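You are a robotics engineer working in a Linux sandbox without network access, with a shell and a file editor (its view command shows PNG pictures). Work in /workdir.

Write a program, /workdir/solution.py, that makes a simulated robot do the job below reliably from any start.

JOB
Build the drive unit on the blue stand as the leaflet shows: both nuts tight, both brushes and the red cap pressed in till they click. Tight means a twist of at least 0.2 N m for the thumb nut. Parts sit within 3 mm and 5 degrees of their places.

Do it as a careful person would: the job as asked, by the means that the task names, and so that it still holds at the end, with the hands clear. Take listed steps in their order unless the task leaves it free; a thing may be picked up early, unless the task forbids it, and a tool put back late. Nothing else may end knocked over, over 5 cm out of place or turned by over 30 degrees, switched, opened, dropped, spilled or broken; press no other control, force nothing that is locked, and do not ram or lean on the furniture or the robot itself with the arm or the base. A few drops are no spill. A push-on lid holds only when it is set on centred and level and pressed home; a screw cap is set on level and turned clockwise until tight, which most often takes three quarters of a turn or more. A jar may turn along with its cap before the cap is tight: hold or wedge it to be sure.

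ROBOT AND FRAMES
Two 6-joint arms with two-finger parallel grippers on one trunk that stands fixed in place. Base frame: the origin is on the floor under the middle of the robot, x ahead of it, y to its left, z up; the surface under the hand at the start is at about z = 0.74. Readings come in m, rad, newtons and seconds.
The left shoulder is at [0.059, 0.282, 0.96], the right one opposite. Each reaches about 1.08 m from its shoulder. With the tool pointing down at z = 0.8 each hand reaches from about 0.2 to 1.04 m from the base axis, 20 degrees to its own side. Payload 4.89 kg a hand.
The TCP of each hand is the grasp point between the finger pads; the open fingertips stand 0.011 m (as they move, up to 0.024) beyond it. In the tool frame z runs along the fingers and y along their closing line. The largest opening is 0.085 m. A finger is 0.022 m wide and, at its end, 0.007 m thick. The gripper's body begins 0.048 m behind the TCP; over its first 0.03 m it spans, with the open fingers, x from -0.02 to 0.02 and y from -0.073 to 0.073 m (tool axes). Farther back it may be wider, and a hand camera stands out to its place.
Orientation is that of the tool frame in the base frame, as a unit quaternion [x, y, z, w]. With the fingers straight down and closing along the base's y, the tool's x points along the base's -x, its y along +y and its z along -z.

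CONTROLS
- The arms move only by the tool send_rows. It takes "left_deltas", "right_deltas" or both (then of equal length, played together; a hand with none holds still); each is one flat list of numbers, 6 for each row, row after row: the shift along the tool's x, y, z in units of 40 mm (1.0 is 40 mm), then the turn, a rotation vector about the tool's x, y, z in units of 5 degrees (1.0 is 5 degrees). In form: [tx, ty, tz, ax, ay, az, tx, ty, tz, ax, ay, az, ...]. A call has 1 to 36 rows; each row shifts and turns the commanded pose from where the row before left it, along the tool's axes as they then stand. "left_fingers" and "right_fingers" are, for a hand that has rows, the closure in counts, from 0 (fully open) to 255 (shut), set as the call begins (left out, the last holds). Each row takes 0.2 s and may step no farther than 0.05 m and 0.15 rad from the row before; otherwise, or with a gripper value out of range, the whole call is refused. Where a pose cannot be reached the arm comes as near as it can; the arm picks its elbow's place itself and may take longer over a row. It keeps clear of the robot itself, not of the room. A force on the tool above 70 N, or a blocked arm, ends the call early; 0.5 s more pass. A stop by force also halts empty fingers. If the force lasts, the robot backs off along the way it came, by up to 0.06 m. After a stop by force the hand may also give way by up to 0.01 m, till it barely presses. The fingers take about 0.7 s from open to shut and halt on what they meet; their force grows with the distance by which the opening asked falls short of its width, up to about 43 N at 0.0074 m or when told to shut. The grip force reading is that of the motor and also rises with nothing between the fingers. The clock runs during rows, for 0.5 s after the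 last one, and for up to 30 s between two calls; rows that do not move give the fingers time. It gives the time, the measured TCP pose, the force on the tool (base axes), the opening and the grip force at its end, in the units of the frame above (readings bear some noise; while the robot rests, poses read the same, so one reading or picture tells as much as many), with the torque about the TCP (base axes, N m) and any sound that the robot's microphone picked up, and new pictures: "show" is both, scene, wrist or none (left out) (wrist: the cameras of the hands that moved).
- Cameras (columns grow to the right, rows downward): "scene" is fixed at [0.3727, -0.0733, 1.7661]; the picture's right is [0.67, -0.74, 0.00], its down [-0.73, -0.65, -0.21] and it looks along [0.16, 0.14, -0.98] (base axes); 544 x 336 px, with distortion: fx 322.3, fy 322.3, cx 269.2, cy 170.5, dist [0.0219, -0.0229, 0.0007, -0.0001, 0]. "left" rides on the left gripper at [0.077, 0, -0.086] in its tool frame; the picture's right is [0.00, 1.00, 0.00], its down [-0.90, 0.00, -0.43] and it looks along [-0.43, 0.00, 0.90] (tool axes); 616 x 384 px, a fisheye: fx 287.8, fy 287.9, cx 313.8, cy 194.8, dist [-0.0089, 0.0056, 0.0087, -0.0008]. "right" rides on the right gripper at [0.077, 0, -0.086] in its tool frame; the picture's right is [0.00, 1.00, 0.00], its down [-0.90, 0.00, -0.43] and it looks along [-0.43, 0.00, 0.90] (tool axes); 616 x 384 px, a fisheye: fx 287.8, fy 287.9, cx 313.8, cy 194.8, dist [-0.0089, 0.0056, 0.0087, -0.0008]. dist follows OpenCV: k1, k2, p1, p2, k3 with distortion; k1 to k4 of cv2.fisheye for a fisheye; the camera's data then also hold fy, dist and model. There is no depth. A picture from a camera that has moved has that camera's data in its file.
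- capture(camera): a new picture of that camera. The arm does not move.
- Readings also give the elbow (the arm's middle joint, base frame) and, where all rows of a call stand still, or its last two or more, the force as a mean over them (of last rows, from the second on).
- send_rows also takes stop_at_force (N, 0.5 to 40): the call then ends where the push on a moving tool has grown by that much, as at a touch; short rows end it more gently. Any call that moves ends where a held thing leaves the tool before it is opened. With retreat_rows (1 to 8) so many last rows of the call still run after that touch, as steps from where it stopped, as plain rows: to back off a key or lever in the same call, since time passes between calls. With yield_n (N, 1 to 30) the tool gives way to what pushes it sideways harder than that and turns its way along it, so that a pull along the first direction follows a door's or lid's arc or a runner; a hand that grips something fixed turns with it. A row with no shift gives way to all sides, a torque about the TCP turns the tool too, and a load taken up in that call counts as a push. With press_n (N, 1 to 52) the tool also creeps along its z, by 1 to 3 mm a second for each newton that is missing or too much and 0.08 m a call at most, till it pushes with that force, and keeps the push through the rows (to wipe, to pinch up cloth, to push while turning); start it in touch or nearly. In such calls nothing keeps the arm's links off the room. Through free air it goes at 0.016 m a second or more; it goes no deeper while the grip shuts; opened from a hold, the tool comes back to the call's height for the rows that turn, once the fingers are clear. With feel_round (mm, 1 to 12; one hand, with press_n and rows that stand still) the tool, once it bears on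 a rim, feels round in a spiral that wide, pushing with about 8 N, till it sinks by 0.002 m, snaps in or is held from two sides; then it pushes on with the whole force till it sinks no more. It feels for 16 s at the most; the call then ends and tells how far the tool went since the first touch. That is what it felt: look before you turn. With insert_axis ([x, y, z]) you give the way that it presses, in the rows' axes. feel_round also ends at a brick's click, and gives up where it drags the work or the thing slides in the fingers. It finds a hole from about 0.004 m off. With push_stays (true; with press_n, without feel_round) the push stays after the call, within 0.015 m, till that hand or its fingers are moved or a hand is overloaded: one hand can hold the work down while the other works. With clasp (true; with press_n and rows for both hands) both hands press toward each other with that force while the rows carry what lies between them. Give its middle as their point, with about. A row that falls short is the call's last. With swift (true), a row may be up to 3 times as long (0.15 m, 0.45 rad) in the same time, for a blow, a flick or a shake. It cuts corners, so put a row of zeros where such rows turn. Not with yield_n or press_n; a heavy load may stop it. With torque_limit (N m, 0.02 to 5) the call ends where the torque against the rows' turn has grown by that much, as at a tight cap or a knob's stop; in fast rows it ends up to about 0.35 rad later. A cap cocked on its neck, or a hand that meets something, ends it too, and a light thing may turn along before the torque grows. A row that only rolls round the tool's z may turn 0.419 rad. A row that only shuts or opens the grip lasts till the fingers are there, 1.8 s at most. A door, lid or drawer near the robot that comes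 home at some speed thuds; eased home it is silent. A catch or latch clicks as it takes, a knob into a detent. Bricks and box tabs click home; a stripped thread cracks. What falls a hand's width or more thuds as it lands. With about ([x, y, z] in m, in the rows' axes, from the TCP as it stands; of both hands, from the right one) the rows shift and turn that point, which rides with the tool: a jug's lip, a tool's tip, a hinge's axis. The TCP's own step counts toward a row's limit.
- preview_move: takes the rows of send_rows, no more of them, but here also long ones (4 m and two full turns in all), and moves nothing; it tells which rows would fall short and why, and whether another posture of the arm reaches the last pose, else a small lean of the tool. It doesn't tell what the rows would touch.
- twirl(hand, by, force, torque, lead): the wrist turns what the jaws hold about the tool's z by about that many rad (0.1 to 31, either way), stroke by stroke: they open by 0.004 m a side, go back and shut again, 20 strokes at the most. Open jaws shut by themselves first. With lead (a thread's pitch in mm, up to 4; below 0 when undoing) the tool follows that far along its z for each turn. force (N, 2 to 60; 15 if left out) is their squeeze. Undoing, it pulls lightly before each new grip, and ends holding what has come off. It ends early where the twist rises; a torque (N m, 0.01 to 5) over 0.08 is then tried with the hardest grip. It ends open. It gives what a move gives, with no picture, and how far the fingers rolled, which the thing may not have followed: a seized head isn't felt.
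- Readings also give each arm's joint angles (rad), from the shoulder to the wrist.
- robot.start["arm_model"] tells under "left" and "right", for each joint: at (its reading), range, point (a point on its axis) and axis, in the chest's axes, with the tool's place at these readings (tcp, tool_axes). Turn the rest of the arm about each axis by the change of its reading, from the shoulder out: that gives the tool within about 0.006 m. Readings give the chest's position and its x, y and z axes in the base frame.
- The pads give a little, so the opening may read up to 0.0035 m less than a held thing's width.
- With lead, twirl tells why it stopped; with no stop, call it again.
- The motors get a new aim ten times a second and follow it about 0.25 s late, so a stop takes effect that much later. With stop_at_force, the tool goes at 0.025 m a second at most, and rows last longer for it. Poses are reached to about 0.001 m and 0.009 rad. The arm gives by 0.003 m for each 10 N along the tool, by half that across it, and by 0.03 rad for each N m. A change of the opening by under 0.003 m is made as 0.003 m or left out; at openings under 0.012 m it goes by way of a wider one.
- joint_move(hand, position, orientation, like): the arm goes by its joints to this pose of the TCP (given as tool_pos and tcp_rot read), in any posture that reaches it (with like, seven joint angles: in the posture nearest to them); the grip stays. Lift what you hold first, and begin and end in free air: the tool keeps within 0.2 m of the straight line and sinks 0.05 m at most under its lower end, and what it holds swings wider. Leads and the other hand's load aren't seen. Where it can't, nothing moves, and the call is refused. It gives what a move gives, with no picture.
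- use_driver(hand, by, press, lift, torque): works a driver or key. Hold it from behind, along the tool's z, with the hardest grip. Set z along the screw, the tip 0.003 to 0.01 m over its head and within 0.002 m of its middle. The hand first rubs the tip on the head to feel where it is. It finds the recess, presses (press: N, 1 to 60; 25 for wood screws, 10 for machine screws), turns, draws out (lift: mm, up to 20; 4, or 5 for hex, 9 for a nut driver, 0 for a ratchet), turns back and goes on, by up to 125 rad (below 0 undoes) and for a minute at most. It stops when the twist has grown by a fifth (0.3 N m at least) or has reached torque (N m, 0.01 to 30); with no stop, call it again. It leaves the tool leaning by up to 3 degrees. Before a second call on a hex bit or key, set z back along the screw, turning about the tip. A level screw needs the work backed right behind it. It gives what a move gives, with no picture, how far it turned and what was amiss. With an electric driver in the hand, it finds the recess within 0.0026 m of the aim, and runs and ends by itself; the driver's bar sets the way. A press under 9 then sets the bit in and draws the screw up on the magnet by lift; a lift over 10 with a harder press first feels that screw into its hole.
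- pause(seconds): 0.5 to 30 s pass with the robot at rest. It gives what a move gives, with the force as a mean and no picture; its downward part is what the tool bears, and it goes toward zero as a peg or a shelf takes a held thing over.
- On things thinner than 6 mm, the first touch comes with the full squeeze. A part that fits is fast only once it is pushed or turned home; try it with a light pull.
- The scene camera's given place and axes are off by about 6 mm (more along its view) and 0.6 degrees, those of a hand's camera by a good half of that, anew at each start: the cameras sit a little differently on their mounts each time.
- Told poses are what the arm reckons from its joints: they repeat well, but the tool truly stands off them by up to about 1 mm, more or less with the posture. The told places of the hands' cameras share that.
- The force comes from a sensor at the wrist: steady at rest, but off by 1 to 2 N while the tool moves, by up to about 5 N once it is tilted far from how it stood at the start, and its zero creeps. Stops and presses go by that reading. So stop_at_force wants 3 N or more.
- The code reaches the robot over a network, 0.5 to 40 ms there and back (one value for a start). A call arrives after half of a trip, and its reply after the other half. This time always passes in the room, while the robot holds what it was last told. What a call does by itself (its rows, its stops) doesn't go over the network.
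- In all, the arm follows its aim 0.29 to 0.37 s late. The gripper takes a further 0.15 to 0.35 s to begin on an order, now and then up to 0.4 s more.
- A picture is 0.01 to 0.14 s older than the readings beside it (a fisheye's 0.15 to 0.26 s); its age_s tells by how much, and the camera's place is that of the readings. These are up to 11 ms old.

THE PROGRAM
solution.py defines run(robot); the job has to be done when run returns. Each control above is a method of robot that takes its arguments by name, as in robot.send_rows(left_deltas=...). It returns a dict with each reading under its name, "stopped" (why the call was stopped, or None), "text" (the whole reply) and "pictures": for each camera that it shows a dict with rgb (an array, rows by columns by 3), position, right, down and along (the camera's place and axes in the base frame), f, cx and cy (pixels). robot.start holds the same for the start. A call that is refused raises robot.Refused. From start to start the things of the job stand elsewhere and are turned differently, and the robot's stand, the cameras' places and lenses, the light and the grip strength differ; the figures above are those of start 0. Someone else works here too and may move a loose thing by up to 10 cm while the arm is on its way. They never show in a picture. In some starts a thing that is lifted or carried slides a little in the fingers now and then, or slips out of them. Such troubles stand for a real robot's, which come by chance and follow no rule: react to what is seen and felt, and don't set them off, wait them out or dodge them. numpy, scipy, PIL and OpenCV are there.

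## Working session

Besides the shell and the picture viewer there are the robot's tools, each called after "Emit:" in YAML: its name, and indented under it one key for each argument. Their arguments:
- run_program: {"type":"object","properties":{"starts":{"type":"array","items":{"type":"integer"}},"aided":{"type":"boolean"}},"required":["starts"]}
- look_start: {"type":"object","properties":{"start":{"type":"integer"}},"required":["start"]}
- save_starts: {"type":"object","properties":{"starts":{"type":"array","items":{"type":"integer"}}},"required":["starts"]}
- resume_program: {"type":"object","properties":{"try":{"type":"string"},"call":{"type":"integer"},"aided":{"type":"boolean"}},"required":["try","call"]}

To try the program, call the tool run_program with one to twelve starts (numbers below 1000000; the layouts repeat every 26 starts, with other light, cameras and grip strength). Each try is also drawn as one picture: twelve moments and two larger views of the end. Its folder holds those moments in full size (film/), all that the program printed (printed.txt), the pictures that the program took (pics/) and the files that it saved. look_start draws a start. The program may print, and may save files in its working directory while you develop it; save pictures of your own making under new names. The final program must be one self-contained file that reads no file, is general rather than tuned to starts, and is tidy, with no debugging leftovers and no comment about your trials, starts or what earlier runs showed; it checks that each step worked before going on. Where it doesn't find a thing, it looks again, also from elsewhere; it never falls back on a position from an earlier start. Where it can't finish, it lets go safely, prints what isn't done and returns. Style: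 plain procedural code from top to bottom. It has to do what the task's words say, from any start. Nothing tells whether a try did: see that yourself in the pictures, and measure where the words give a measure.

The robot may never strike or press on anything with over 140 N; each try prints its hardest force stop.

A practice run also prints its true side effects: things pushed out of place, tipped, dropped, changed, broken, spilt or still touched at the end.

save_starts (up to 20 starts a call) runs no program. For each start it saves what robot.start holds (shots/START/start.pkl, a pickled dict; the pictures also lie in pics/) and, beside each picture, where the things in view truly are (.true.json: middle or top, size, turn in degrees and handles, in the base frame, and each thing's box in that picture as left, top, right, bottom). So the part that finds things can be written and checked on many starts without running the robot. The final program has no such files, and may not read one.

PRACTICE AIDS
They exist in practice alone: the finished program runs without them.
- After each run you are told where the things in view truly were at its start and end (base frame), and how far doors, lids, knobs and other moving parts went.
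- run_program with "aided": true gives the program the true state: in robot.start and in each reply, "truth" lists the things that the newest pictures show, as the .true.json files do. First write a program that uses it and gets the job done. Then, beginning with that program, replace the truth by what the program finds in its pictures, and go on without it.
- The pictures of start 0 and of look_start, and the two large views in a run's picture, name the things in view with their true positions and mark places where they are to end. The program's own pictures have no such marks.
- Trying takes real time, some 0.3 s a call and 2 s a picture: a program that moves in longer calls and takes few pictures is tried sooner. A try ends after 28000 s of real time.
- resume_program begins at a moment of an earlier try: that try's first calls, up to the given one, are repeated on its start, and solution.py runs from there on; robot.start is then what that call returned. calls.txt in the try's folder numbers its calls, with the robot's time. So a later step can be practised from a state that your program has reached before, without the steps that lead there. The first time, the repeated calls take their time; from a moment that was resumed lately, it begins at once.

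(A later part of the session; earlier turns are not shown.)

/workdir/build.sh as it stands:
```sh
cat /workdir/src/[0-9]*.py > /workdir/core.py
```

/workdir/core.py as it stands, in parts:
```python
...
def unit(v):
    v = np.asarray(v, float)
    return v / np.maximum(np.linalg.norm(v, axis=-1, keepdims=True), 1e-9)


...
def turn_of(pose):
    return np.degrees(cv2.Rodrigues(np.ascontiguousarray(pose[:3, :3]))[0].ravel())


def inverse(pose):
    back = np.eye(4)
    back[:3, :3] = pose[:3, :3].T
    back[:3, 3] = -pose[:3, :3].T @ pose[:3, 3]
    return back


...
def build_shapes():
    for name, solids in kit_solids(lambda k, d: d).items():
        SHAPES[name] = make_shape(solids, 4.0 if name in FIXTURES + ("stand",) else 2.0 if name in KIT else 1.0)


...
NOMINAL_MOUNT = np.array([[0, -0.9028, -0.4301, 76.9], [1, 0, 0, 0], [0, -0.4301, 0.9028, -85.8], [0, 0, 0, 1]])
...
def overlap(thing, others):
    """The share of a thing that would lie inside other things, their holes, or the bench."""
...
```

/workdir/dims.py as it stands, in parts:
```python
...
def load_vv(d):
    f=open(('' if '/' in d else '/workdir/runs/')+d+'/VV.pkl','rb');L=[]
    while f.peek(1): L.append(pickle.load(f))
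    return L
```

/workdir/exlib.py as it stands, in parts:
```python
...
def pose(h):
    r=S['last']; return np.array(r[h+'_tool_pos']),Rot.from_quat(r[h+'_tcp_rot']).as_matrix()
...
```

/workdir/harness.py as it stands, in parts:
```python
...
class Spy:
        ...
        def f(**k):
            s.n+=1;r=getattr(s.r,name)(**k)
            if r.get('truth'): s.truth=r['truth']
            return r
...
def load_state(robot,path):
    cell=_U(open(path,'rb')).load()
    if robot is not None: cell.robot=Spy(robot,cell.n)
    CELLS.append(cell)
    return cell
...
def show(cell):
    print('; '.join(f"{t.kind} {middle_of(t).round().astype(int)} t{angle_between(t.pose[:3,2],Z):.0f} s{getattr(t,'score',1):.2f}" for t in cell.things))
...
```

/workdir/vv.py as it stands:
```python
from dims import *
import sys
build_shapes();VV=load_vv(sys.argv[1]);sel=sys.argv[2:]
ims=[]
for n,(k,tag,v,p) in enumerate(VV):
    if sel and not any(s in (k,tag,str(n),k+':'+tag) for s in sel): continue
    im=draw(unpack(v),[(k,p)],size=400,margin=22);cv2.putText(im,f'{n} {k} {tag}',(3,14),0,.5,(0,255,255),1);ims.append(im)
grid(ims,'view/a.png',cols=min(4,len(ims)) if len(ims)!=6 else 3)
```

```bash
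cd /workdir
cat t11.py all11.sh t13.py; python3 t13.py armature 19 2 17 4
```

```text
from dims import *
import sys
build_shapes();base=load_state(None,'s20_78.pkl')
for i in map(int,sys.argv[1:]):
    cell=load_state(None,f'cells/{i}.pkl');out=[];t=time.time();cell.steps=leaflet_steps(cell);cell.set_aside=[]
    for th in [x for x in cell.things if hemmed_in(cell,x)]:
        p=plan_aside(cell,th);out.append(f'CLEAR {th.kind} {(middle_of(th)-cell.stand.pose[:3,3])[:2].round()} '+(f'p{p.grip.pitch} w{p.grip.width:.0f} c{p.costs[1]:.1f}' if p else 'FAIL'))
        if p: th.pose=p.target
    for step in cell.steps:
      for seat in step:
        for n in range(4):
            parts=[x for x in cell.things if x.kind==seat.kind and x.state=='loose']
            if not parts: out.append(f'NO {seat.kind}');break
            th=min(parts,key=lambda part:(len(lying_on(cell,part)),-part.score))
            try: p=next_move(cell,th,seat)
            except Setback as e: out.append(f'FAIL {seat.kind} {middle_of(th).round()}');th.pose=seat.poses[0];th.state='fixed';break
            if p.seat is not seat or p.costs[1]>2.9 or p.costs[2]>3.9 or abs(p.grip.pitch)>45 and seat.kind not in('brush','armature'):
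                out.append(f"{'' if p.seat is seat else 'ASIDE('+seat.kind+') '}{p.thing.kind} {p.hand.name[0]} p{p.grip.pitch} w{p.grip.width:.0f} lean{angle_between(p.pick[:3,2],-Z):.0f} c{p.costs[1]:.1f}/{p.costs[2]:.1f}")
            p.thing.pose=p.target;cell.set_aside.append(p.thing)
            if p.seat is seat: p.thing.state='fixed';break
    print(i,f'{time.time()-t:.0f}s','; '.join(out),flush=True)
cd /workdir; sh build.sh; (python3 t11.py $(seq 0 2 25) > /tmp/a.txt 2>&1 & sleep 2; python3 t11.py $(seq 1 2 25) > /tmp/b.txt 2>&1; wait); sort -s -n /tmp/a.txt /tmp/b.txt
from dims import *
import sys
build_shapes();ims=[]
for i in map(int,sys.argv[2:]):
    V,T=survey(i);cell=load_state(None,'s20_78.pkl');cell.stand=Record(kind='stand',pose=T[0][1],state='fixed');cell.things=[cell.stand];core.survey_views=lambda c:V;core.LOG.clear()
    keep={};nc=core.note_clutter
    def spy(cell,volume,*a): keep['v']=volume;nc(cell,volume,*a)
    core.note_clutter=spy;core.survey(cell);core.note_clutter=nc
    ims.append(cv2.resize(map_image(cell,keep['v']),None,fx=.8,fy=.8))
    for k,o,ch in core.LOG:
        if k in sys.argv[1].split(','): print(i,k,[(middle_of(t).round().astype(int).tolist(),round(float(t.score),2),round(turn_of(t.pose)[2])) for t in o[:6]])
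grid(ims,'view/d.png',2)
19 armature [([735, -151, 761], 0.69, 127), ([740, 339, 766], 0.2, -120)]
2 armature [([775, -251, 768], 0.76, -127), ([659, 325, 770], 0.24, -10)]
17 armature [([745, -207, 769], 0.73, 123), ([789, 383, 770], 0.21, -125), ([559, 599, 761], 0.19, 83)]
4 armature [([721, -160, 759], 0.68, 65), ([699, 266, 766], 0.24, -32)]
```

View /workdir/view/d.png

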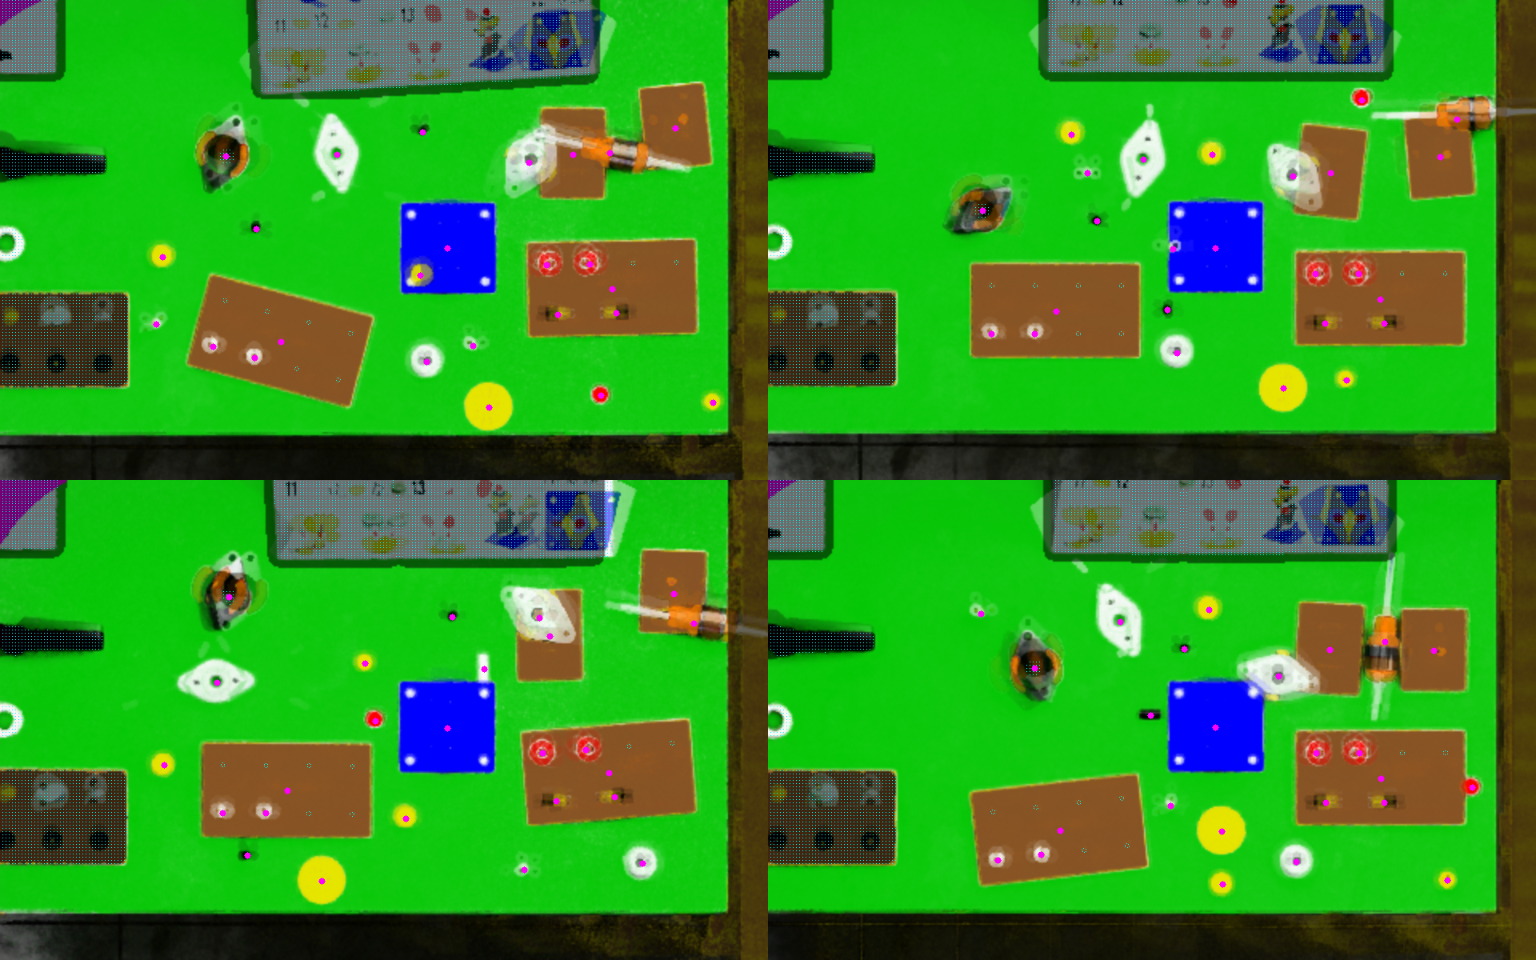

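```bash
cd /workdir; awk '/state 286/,/state 348/' runs/026_start0/printed.txt | cut -c1-110; cat > t16.py <<'E'
from dims import *
build_shapes()
for s in (0,7,14):
    VV=load_vv(f'runs/026_start{s}');cell=load_state(None,sorted(glob.glob(f'runs/026_start{s}/state_*.pkl'))[0]);base=cell.stand.pose[:3,3]+40*Z
    n0=max(i for i,x in enumerate(VV) if x[0]=='bearing')
    for kind,sel in (("shaft's end",0),("rod's end",-1),("rod's end",1)):
        L=[(v['pose'][:3,3],p[:3,3]) for k,t,v,p in VV[n0:] if k==kind and (not sel or sel*(p[0,3]-base[0])>0)]
        A=sum(np.eye(3)-np.outer(unit(b-a),unit(b-a)) for a,b in L);r=sum((np.eye(3)-np.outer(unit(b-a),unit(b-a)))@b for a,b in L)
        print(s,kind,len(L),np.linalg.solve(A,r)-base,np.linalg.eigvalsh(A)[0].round(2))
E
python3 t16.py
```

```text
== state 286: armature (array([0.32, 0.13, 2.04]), 0) 1157s
   PLAN long sleeve left 0 12.90 [1.04 0.   1.54] True
   closely [0.   0.52 0.  ] 0.80 0.67 #42
   grasp  F[0.  0.8 0.2] Tz0.02 o12.8 
   inhand [-0.03  0.01 -0.  ] [ 0.  0. -0.] -1 0.32 0.32 #43
   pin rod's end [-0.26  0.37] 0.67 #44
   pin rod's end [ 0.14 -0.32] 0.74 #45
   pin shaft's end [ 0.86 -0.39] 0.63 #46
   before [ 0.66 -0.17 64.22]
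   advanced [ 0.66  0.03 59.42] F[-0.4  0.  -0.9] Tz0.00 o12.8 ['stopped in row 5 ( FORCE']
   inhand [0.3  0.13 0.  ] [ 0.06 -0.87  0.07] -9 0.36 0.29 #47
   pin rod's end [ 0.62 -0.8 ] 0.67 #48
   pin shaft's end [ 1.66 -0.3 ] 0.71 #49
   before [ 0.63  0.31 64.11]
   advanced [ 0.21 -0.99  1.9 ] F[-0.1  0.6  0.5] Tz0.01 o12.8 ['stopped in row 17  FORCE']
   after [-0.01  0.   -0.5 ] 0.19 0.08 #50
   pin rod's end [0.43 0.15] 0.71 #51
   pin rod's end [ 0.42 -0.15] 0.60 #52
   pin shaft's end [ 1.71 -0.24] 0.69 #53
== state 307: long sleeve (array([ 0.32, -0.75, -0.5 ]), 0) 1228s
   PLAN long sleeve left 0 12.90 [0.79 0.   1.54] True
   closely [0.41 0.69 0.99] 0.66 0.52 #54
   grasp  F[-0.1  0.1  0.1] Tz0.02 o12.8 
   inhand [ 0.09  0.14 -0.31] [ 0.15 -1.16  0.1 ] -11 0.44 0.43 #55
   pin rod's end [0.56 0.31] 0.69 #56
   before [ 0.62  0.03 64.8 ]
   advanced [ 0.32 -0.   61.  ] F[-1.   1.3 -0.1] Tz0.02 o12.8 ['stopped in row 5 ( FORCE']
   inhand [-0.3   0.14 -0.02] [0.13 0.74 0.06] -7 0.45 0.11 #57
   before [ 0.29 -0.37 62.9 ]
   advanced [ 0.49 -0.57 60.9 ] F[-0.4  0.4 -0.2] Tz0.00 o12.8 ['stopped in row 3 ( FORCE']
   felt [0.46 1.37 1.31] F[-1.4 -1.7 -0.7] Tz0.01 o12.8 ['the left tool went since the first touch: [0.0004, 0
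   after [ 0.1   0.46 -1.36] 0.53 0.03 #58
   pin rod's end [0.36 0.55] 0.67 #59
== state 329: long sleeve (array([ 0.32,  1.02, -0.51]), 0) 1343s
   PLAN bracket right -30 56.50 [1.58 1.79 1.02] True
   closely [ 0.1   0.1  -1.44] 0.65 0.52 #60
   grasp  F[ 0.4  1.4 -0.1] Tz-0.08 o57.1 
   inhand [ 0.    0.12 -0.  ] [-0.   -0.    0.02] -1 0.43 0.43 #61
   pin rod's end [0.18 0.91] 0.76 #62
   before [ 2.42 -0.09 72.44]
   advanced [0.79 0.1  0.45] F[1.  0.9 0.4] Tz-0.09 o57.1 ['stopped in row 21  FORCE']
   after [0.02 0.22 0.54] 0.70 0.63 #63
   pin rod's end [0.07 0.93] 0.72 #64
== state 348: bracket (array([1.32, 0.14, 0.19]), 0) 1413s
0 shaft's end 7 [  0.64   0.06 171.56] 0.73
0 rod's end 10 [-38.41   0.03 125.11] 1.37
0 rod's end 5 [ 40.28  -0.4  124.73] 0.18
7 shaft's end 3 [ -0.41   0.41 171.75] 0.01
7 rod's end 3 [-38.95  -0.33 119.51] 0.03
7 rod's end 3 [ 38.53   0.41 126.51] 0.0
14 shaft's end 8 [  0.15   0.18 171.2 ] 0.62
14 rod's end 10 [-38.61  -0.21 124.98] 0.95
14 rod's end 6 [ 39.49   0.53 125.26] 0.08
```

```bash
cd /workdir; cat > t16.py <<'E'
from dims import *
build_shapes()
for s in (0,4,7,14):
    cell=load_state(None,sorted(glob.glob(f'runs/026_start{s}/state_*.pkl'),key=lambda f:int(f.split('_')[-1][:-4]))[0]);show(cell)
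    for h in cell.hands: d=inverse(NOMINAL_MOUNT)@h.mount;print(h.name,h.mount[:3,3]-NOMINAL_MOUNT[:3,3],turn_of(d),h.offset)
    print({k:v for k,v in cell.reply.items() if k not in('text','pictures') and not k.startswith(('left','right'))})
E
python3 t16.py; python3 vv.py runs/026_start0 100 101 105 106 8 14 50 87
```

```text
stand [565 100 763] t0 s1.00; board [ 512 -109  745] t0 s0.90; board [464 318 744] t0 s0.87; post [ 660 -170  771] t0 s0.88; cradle [655 -52 755] t0 s0.75; armature [550 184 760] t89 s0.71; field [723 439 763] t0 s0.68; bracket [693 -22 764] t15 s0.77; shield [565 100 843] t0 s0.73; fan [ 383 -162  746] t0 s0.80; pulley [443  91 749] t0 s0.79; bearing [541 -80 760] t0 s0.75; bearing [536 -26 760] t0 s0.73; brush [475 -43 756] t90 s0.76; brush [ 482 -116  756] t90 s0.74; cap [412 -50 749] t0 s0.84; nut [658  80 747] t0 s0.89; nut [707 124 748] t0 s0.88; collar [376  -9 747] t0 s0.84; washer [432 338 758] t0 s0.90; washer [422 391 758] t0 s0.89; long sleeve [495 410 767] t0 s0.83; long sleeve [623 321 758] t0 s0.77; short sleeve [744 298 754] t0 s0.72; short sleeve [538 509 753] t0 s0.69
left [0.76 2.39 2.67] [-0.38 -0.09 -0.02] [-0.42  0.02 -0.  ]
right [ 4.11  0.74 -1.83] [0.06 0.13 0.19] [ 0.42 -0.02  0.  ]
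{'stopped': None, 'clock': 186.8, 'chest position': [0.0, 0.0001, 0.9602], 'chest axes': [[1.0, 0.0, 0.0], [0.0, 1.0, 0.0], [0.0, 0.0, 1.0]], 'truth': [{'name': 'end shield', 'centre': [0.565, 0.1, 0.843], 'size': [0.056, 0.098, 0.126], 'yaw': 89.0, 'tilt': 0, 'foot_top_z': [0.78, 0.906]}, {'name': 'field stack', 'centre': [0.723, 0.439, 0.763], 'size': [0.056, 0.094, 0.046], 'yaw': 60.0, 'tilt': 0, 'foot_top_z': [0.74, 0.786]}, {'name': 'motor armature', 'centre': [0.55, 0.184, 0.76], 'size': [0.04, 0.04, 0.204], 'yaw': -68.0, 'tilt': 90, 'foot_top_z': [0.735, 0.785]}, {'name': 'brush bracket', 'centre': [0.693, -0.021, 0.762], 'size': [0.058, 0.098, 0.032], 'yaw': 92.0, 'tilt': 14, 'foot_top_z': [0.735, 0.79]}, {'name': 'ball bearing', 'centre': [0.536, -0.027, 0.759], 'size': [0.03, 0.03, 0.009], 'yaw': -85.0, 'tilt': 0, 'foot_top_z': [0.755, 0.764]}, {'name': 'short sleeve', 'centre': [0.539, 0.509, 0.753], 'size': [0.013, 0.013, 0.027], 'yaw': -179.0, 'tilt': 0, 'foot_top_z': [0.74, 0.767]}, {'name': 'long sleeve', 'centre': [0.495, 0.41, 0.766], 'size': [0.013, 0.013, 0.035], 'yaw': -9.0, 'tilt': 0, 'foot_top_z': [0.749, 0.784]}, {'name': 'thick washer', 'centre': [0.422, 0.391, 0.758], 'size': [0.018, 0.018, 0.002], 'yaw': -80.0, 'tilt': 6, 'foot_top_z': [0.756, 0.761]}, {'name': 'ball bearing', 'centre': [0.541, -0.08, 0.759], 'size': [0.03, 0.03, 0.009], 'yaw': -85.0, 'tilt': 0, 'foot_top_z': [0.755, 0.764]}, {'name': 'short sleeve', 'centre': [0.744, 0.297, 0.753], 'size': [0.013, 0.013, 0.027], 'yaw': 141.0, 'tilt': 0, 'foot_top_z': [0.74, 0.767]}, {'name': 'long sleeve', 'centre': [0.624, 0.322, 0.757], 'size': [0.013, 0.013, 0.035], 'yaw': 12.0, 'tilt': 0, 'foot_top_z': [0.74, 0.775]}, {'name': 'thick washer', 'centre': [0.432, 0.338, 0.758], 'size': [0.018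, 0.018, 0.002], 'yaw': -79.0, 'tilt': 6, 'foot_top_z': [0.756, 0.761]}, {'name': 'shaft collar', 'centre': [0.377, -0.01, 0.747], 'size': [0.018, 0.018, 0.015], 'yaw': -4.0, 'tilt': 0, 'foot_top_z': [0.74, 0.755]}, {'name': 'cooling fan', 'centre': [0.383, -0.163, 0.746], 'size': [0.056, 0.056, 0.012], 'yaw': -138.0, 'tilt': 0, 'foot_top_z': [0.74, 0.752]}, {'name': 'belt pulley', 'centre': [0.443, 0.091, 0.749], 'size': [0.04, 0.04, 0.018], 'yaw': 32.0, 'tilt': 0, 'foot_top_z': [0.74, 0.758]}, {'name': 'thumb nut', 'centre': [0.658, 0.08, 0.747], 'size': [0.025, 0.025, 0.015], 'yaw': -18.0, 'tilt': 0, 'foot_top_z': [0.74, 0.755]}]}
stand [615  50 763] t0 s1.00; board [485 245 744] t0 s0.94; board [ 550 -155  745] t0 s0.91; post [ 709 -222  771] t0 s0.88; cradle [711 -91 755] t0 s0.85; armature [ 720 -160  760] t91 s0.73; field [688 278 763] t0 s0.72; bracket [678 -27 756] t0 s0.78; shield [615  50 843] t0 s0.80; fan [484  43 746] t0 s0.80; pulley [446 -49 749] t0 s0.81; bearing [ 581 -128  760] t0 s0.77; bearing [581 -74 760] t0 s0.74; brush [519 -86 756] t90 s0.78; brush [ 520 -159  756] t90 s0.75; cap [ 539 -269  747] t0 s0.86; nut [418  43 748] t0 s0.91; nut [761  60 748] t0 s0.87; collar [ 423 -238  747] t0 s0.93; washer [454 269 758] t0 s0.95; washer [448 323 758] t0 s0.92; long sleeve [755 345 758] t0 s0.85; long sleeve [516 108 758] t0 s0.83; short sleeve [629 132 746] t90 s0.88; short sleeve [713  91 754] t0 s0.78
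left [-0.69 -1.36 -2.82] [-0.12  0.05  0.05] [-0.02 -0.03 -0.  ]
right [1.75 2.69 0.64] [-0.15  0.15  0.01] [0.02 0.03 0.  ]
{'stopped': None, 'clock': 187.8, 'chest position': [0.0001, 0.0, 0.9599], 'chest axes': [[1.0, 0.0, 0.0], [0.0, 1.0, 0.0], [0.0, 0.0, 1.0]], 'truth': [{'name': 'end shield', 'centre': [0.615, 0.05, 0.843], 'size': [0.056, 0.098, 0.126], 'yaw': 90.0, 'tilt': 0, 'foot_top_z': [0.78, 0.906]}, {'name': 'field stack', 'centre': [0.689, 0.277, 0.763], 'size': [0.056, 0.094, 0.046], 'yaw': -76.0, 'tilt': 0, 'foot_top_z': [0.74, 0.786]}, {'name': 'motor armature', 'centre': [0.721, -0.16, 0.76], 'size': [0.04, 0.04, 0.204], 'yaw': 84.0, 'tilt': 90, 'foot_top_z': [0.732, 0.787]}, {'name': 'brush bracket', 'centre': [0.678, -0.027, 0.756], 'size': [0.058, 0.098, 0.032], 'yaw': -13.0, 'tilt': 0, 'foot_top_z': [0.74, 0.772]}, {'name': 'ball bearing', 'centre': [0.582, -0.074, 0.759], 'size': [0.03, 0.03, 0.009], 'yaw': -90.0, 'tilt': 0, 'foot_top_z': [0.755, 0.764]}, {'name': 'short sleeve', 'centre': [0.713, 0.091, 0.753], 'size': [0.013, 0.013, 0.027], 'yaw': 0.0, 'tilt': 0, 'foot_top_z': [0.74, 0.767]}, {'name': 'long sleeve', 'centre': [0.517, 0.108, 0.757], 'size': [0.013, 0.013, 0.035], 'yaw': 156.0, 'tilt': 0, 'foot_top_z': [0.74, 0.775]}, {'name': 'thick washer', 'centre': [0.449, 0.323, 0.758], 'size': [0.018, 0.018, 0.002], 'yaw': -84.0, 'tilt': 0, 'foot_top_z': [0.757, 0.759]}, {'name': 'ball bearing', 'centre': [0.582, -0.128, 0.759], 'size': [0.03, 0.03, 0.009], 'yaw': -90.0, 'tilt': 0, 'foot_top_z': [0.755, 0.764]}, {'name': 'short sleeve', 'centre': [0.63, 0.132, 0.746], 'size': [0.013, 0.013, 0.027], 'yaw': -180.0, 'tilt': 90, 'foot_top_z': [0.737, 0.755]}, {'name': 'long sleeve', 'centre': [0.756, 0.345, 0.757], 'size': [0.013, 0.013, 0.035],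 'yaw': 137.0, 'tilt': 0, 'foot_top_z': [0.74, 0.775]}, {'name': 'thick washer', 'centre': [0.455, 0.269, 0.758], 'size': [0.018, 0.018, 0.002], 'yaw': -84.0, 'tilt': 0, 'foot_top_z': [0.757, 0.759]}, {'name': 'shaft collar', 'centre': [0.423, -0.238, 0.747], 'size': [0.018, 0.018, 0.015], 'yaw': 131.0, 'tilt': 0, 'foot_top_z': [0.74, 0.755]}, {'name': 'cooling fan', 'centre': [0.485, 0.043, 0.746], 'size': [0.056, 0.056, 0.012], 'yaw': -165.0, 'tilt': 0, 'foot_top_z': [0.74, 0.752]}, {'name': 'belt pulley', 'centre': [0.447, -0.048, 0.749], 'size': [0.04, 0.04, 0.018], 'yaw': 14.0, 'tilt': 0, 'foot_top_z': [0.74, 0.758]}, {'name': 'thumb nut', 'centre': [0.762, 0.06, 0.747], 'size': [0.025, 0.025, 0.015], 'yaw': 31.0, 'tilt': 0, 'foot_top_z': [0.74, 0.755]}]}
stand [665 151 763] t0 s1.00; board [585 351 744] t0 s0.90; board [600 -54 744] t0 s0.89; post [ 760 -120  771] t0 s0.92; cradle [760   1 754] t0 s0.92; armature [565  81 760] t90 s0.73; field [771 389 763] t0 s0.71; bracket [598 230 756] t4 s0.75; shield [793 256 803] t0 s0.79; fan [508 157 746] t0 s0.79; pulley [497 -25 749] t0 s0.81; bearing [632 -28 759] t0 s0.78; bearing [632  26 760] t0 s0.75; brush [570  15 756] t90 s0.80; brush [570 -59 756] t90 s0.75; cap [698 208 753] t0 s0.89; nut [671 549 748] t0 s0.91; nut [466 211 748] t180 s0.88; collar [474 -85 747] t0 s0.89; washer [557 431 758] t0 s0.95; washer [557 377 758] t0 s0.93; long sleeve [742 132 758] t0 s0.82; long sleeve [791 102 758] t0 s0.80; short sleeve [483 245 753] t0 s0.82; short sleeve [707 118 759] t0 s0.64
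left [-4.11  1.03  4.6 ] [-0.24  0.04  0.08] [-0.14 -0.44  0.  ]
right [-1.33  1.33  2.58] [-0.49  0.09  0.05] [ 0.14  0.44 -0.  ]
{'stopped': None, 'clock': 177.2, 'chest position': [0.0002, -0.0001, 0.9601], 'chest axes': [[1.0, 0.0, 0.0], [0.0, 1.0, 0.0], [0.0, 0.0, 1.0]], 'truth': [{'name': 'end shield', 'centre': [0.785, 0.261, 0.803], 'size': [0.056, 0.098, 0.126], 'yaw': -147.0, 'tilt': 0, 'foot_top_z': [0.74, 0.866]}, {'name': 'field stack', 'centre': [0.771, 0.388, 0.763], 'size': [0.056, 0.094, 0.046], 'yaw': 124.0, 'tilt': 0, 'foot_top_z': [0.74, 0.786]}, {'name': 'motor armature', 'centre': [0.566, 0.08, 0.76], 'size': [0.04, 0.04, 0.204], 'yaw': -116.0, 'tilt': 90, 'foot_top_z': [0.732, 0.787]}, {'name': 'brush bracket', 'centre': [0.597, 0.23, 0.756], 'size': [0.058, 0.098, 0.032], 'yaw': -11.0, 'tilt': 3, 'foot_top_z': [0.737, 0.775]}, {'name': 'ball bearing', 'centre': [0.631, 0.025, 0.759], 'size': [0.03, 0.03, 0.009], 'yaw': -91.0, 'tilt': 0, 'foot_top_z': [0.755, 0.764]}, {'name': 'short sleeve', 'centre': [0.707, 0.118, 0.759], 'size': [0.013, 0.013, 0.027], 'yaw': -96.0, 'tilt': 0, 'foot_top_z': [0.746, 0.773]}, {'name': 'long sleeve', 'centre': [0.742, 0.131, 0.757], 'size': [0.013, 0.013, 0.035], 'yaw': -101.0, 'tilt': 0, 'foot_top_z': [0.74, 0.775]}, {'name': 'thick washer', 'centre': [0.557, 0.431, 0.758], 'size': [0.018, 0.018, 0.002], 'yaw': -90.0, 'tilt': 0, 'foot_top_z': [0.757, 0.759]}, {'name': 'ball bearing', 'centre': [0.632, -0.028, 0.759], 'size': [0.03, 0.03, 0.009], 'yaw': -90.0, 'tilt': 0, 'foot_top_z': [0.755, 0.764]}, {'name': 'short sleeve', 'centre': [0.483, 0.245, 0.753], 'size': [0.013, 0.013, 0.027], 'yaw': -169.0, 'tilt': 0, 'foot_top_z': [0.74, 0.767]}, {'name': 'long sleeve', 'centre': [0.792, 0.101, 0.757], 'size': [0.013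, 0.013, 0.035], 'yaw': -114.0, 'tilt': 0, 'foot_top_z': [0.74, 0.775]}, {'name': 'thick washer', 'centre': [0.557, 0.377, 0.758], 'size': [0.018, 0.018, 0.002], 'yaw': -90.0, 'tilt': 0, 'foot_top_z': [0.757, 0.759]}, {'name': 'shaft collar', 'centre': [0.473, -0.085, 0.747], 'size': [0.018, 0.018, 0.015], 'yaw': -35.0, 'tilt': 0, 'foot_top_z': [0.74, 0.755]}, {'name': 'cooling fan', 'centre': [0.508, 0.157, 0.746], 'size': [0.056, 0.056, 0.012], 'yaw': -147.0, 'tilt': 0, 'foot_top_z': [0.74, 0.752]}, {'name': 'belt pulley', 'centre': [0.497, -0.025, 0.749], 'size': [0.04, 0.04, 0.018], 'yaw': -46.0, 'tilt': 0, 'foot_top_z': [0.74, 0.758]}, {'name': 'thumb nut', 'centre': [0.466, 0.211, 0.747], 'size': [0.025, 0.025, 0.015], 'yaw': -143.0, 'tilt': 180, 'foot_top_z': [0.74, 0.755]}]}
stand [565   0 763] t0 s1.00; board [485 200 744] t0 s0.87; board [ 501 -195  744] t0 s0.87; post [ 661 -270  770] t0 s0.86; cradle [ 665 -160  755] t0 s0.53; armature [687 -40 761] t89 s0.66; field [615 280 763] t0 s0.69; bracket [ 775 -250  756] t0 s0.73; shield [731 -43 803] t0 s0.68; fan [395  31 746] t0 s0.75; pulley [ 372 -258  749] t0 s0.78; bearing [ 537 -175  760] t0 s0.71; bearing [ 547 -123  760] t0 s0.67; brush [ 470 -194  756] t90 s0.76; brush [ 484 -122  756] t90 s0.71; cap [466 -35 747] t0 s0.84; nut [389 229 747] t0 s0.84; nut [660  71 747] t0 s0.83; collar [391 -44 747] t0 s0.78; washer [457 281 758] t0 s0.90; washer [457 227 758] t0 s0.89; long sleeve [378 117 757] t0 s0.79; long sleeve [ 388 -121  757] t0 s0.77; short sleeve [444 353 753] t0 s0.78; short sleeve [592 175 753] t0 s0.76
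left [ 1.56 -0.02 -4.35] [-0.34  0.1   0.02] [-0.04 -0.08 -0.  ]
right [-2.07  1.92  4.21] [-0.17  0.16 -0.03] [0.04 0.08 0.  ]
{'stopped': None, 'clock': 201.0, 'chest position': [-0.0, 0.0, 0.96], 'chest axes': [[1.0, 0.0, 0.0], [0.0, 1.0, 0.0], [0.0, 0.0, 1.0]], 'truth': [{'name': 'end shield', 'centre': [0.738, -0.045, 0.803], 'size': [0.056, 0.098, 0.126], 'yaw': -33.0, 'tilt': 0, 'foot_top_z': [0.74, 0.866]}, {'name': 'field stack', 'centre': [0.614, 0.28, 0.763], 'size': [0.056, 0.094, 0.046], 'yaw': 20.0, 'tilt': 0, 'foot_top_z': [0.74, 0.786]}, {'name': 'motor armature', 'centre': [0.688, -0.001, 0.76], 'size': [0.04, 0.04, 0.204], 'yaw': -24.0, 'tilt': 90, 'foot_top_z': [0.739, 0.781]}, {'name': 'brush bracket', 'centre': [0.775, -0.25, 0.756], 'size': [0.058, 0.098, 0.032], 'yaw': -165.0, 'tilt': 0, 'foot_top_z': [0.74, 0.772]}, {'name': 'ball bearing', 'centre': [0.547, -0.122, 0.759], 'size': [0.03, 0.03, 0.009], 'yaw': -101.0, 'tilt': 0, 'foot_top_z': [0.755, 0.764]}, {'name': 'short sleeve', 'centre': [0.592, 0.174, 0.753], 'size': [0.013, 0.013, 0.027], 'yaw': -40.0, 'tilt': 0, 'foot_top_z': [0.74, 0.767]}, {'name': 'long sleeve', 'centre': [0.378, 0.117, 0.757], 'size': [0.013, 0.013, 0.035], 'yaw': -131.0, 'tilt': 0, 'foot_top_z': [0.74, 0.775]}, {'name': 'thick washer', 'centre': [0.457, 0.281, 0.758], 'size': [0.018, 0.018, 0.002], 'yaw': -90.0, 'tilt': 0, 'foot_top_z': [0.757, 0.759]}, {'name': 'ball bearing', 'centre': [0.537, -0.175, 0.759], 'size': [0.03, 0.03, 0.009], 'yaw': -101.0, 'tilt': 0, 'foot_top_z': [0.755, 0.764]}, {'name': 'short sleeve', 'centre': [0.444, 0.353, 0.753], 'size': [0.013, 0.013, 0.027], 'yaw': -176.0, 'tilt': 0, 'foot_top_z': [0.74, 0.767]}, {'name': 'long sleeve', 'centre': [0.388, -0.12, 0.757], 'size': [0.013, 0.013, 0.035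], 'yaw': 85.0, 'tilt': 0, 'foot_top_z': [0.74, 0.775]}, {'name': 'thick washer', 'centre': [0.457, 0.227, 0.758], 'size': [0.018, 0.018, 0.002], 'yaw': -90.0, 'tilt': 0, 'foot_top_z': [0.757, 0.759]}, {'name': 'shaft collar', 'centre': [0.391, -0.043, 0.747], 'size': [0.018, 0.018, 0.015], 'yaw': 13.0, 'tilt': 0, 'foot_top_z': [0.74, 0.755]}, {'name': 'cooling fan', 'centre': [0.395, 0.031, 0.746], 'size': [0.056, 0.056, 0.012], 'yaw': 21.0, 'tilt': 0, 'foot_top_z': [0.74, 0.752]}, {'name': 'belt pulley', 'centre': [0.371, -0.258, 0.749], 'size': [0.04, 0.04, 0.018], 'yaw': -179.0, 'tilt': 0, 'foot_top_z': [0.74, 0.758]}, {'name': 'thumb nut', 'centre': [0.388, 0.23, 0.747], 'size': [0.025, 0.025, 0.015], 'yaw': 14.0, 'tilt': 0, 'foot_top_z': [0.74, 0.755]}]}
```

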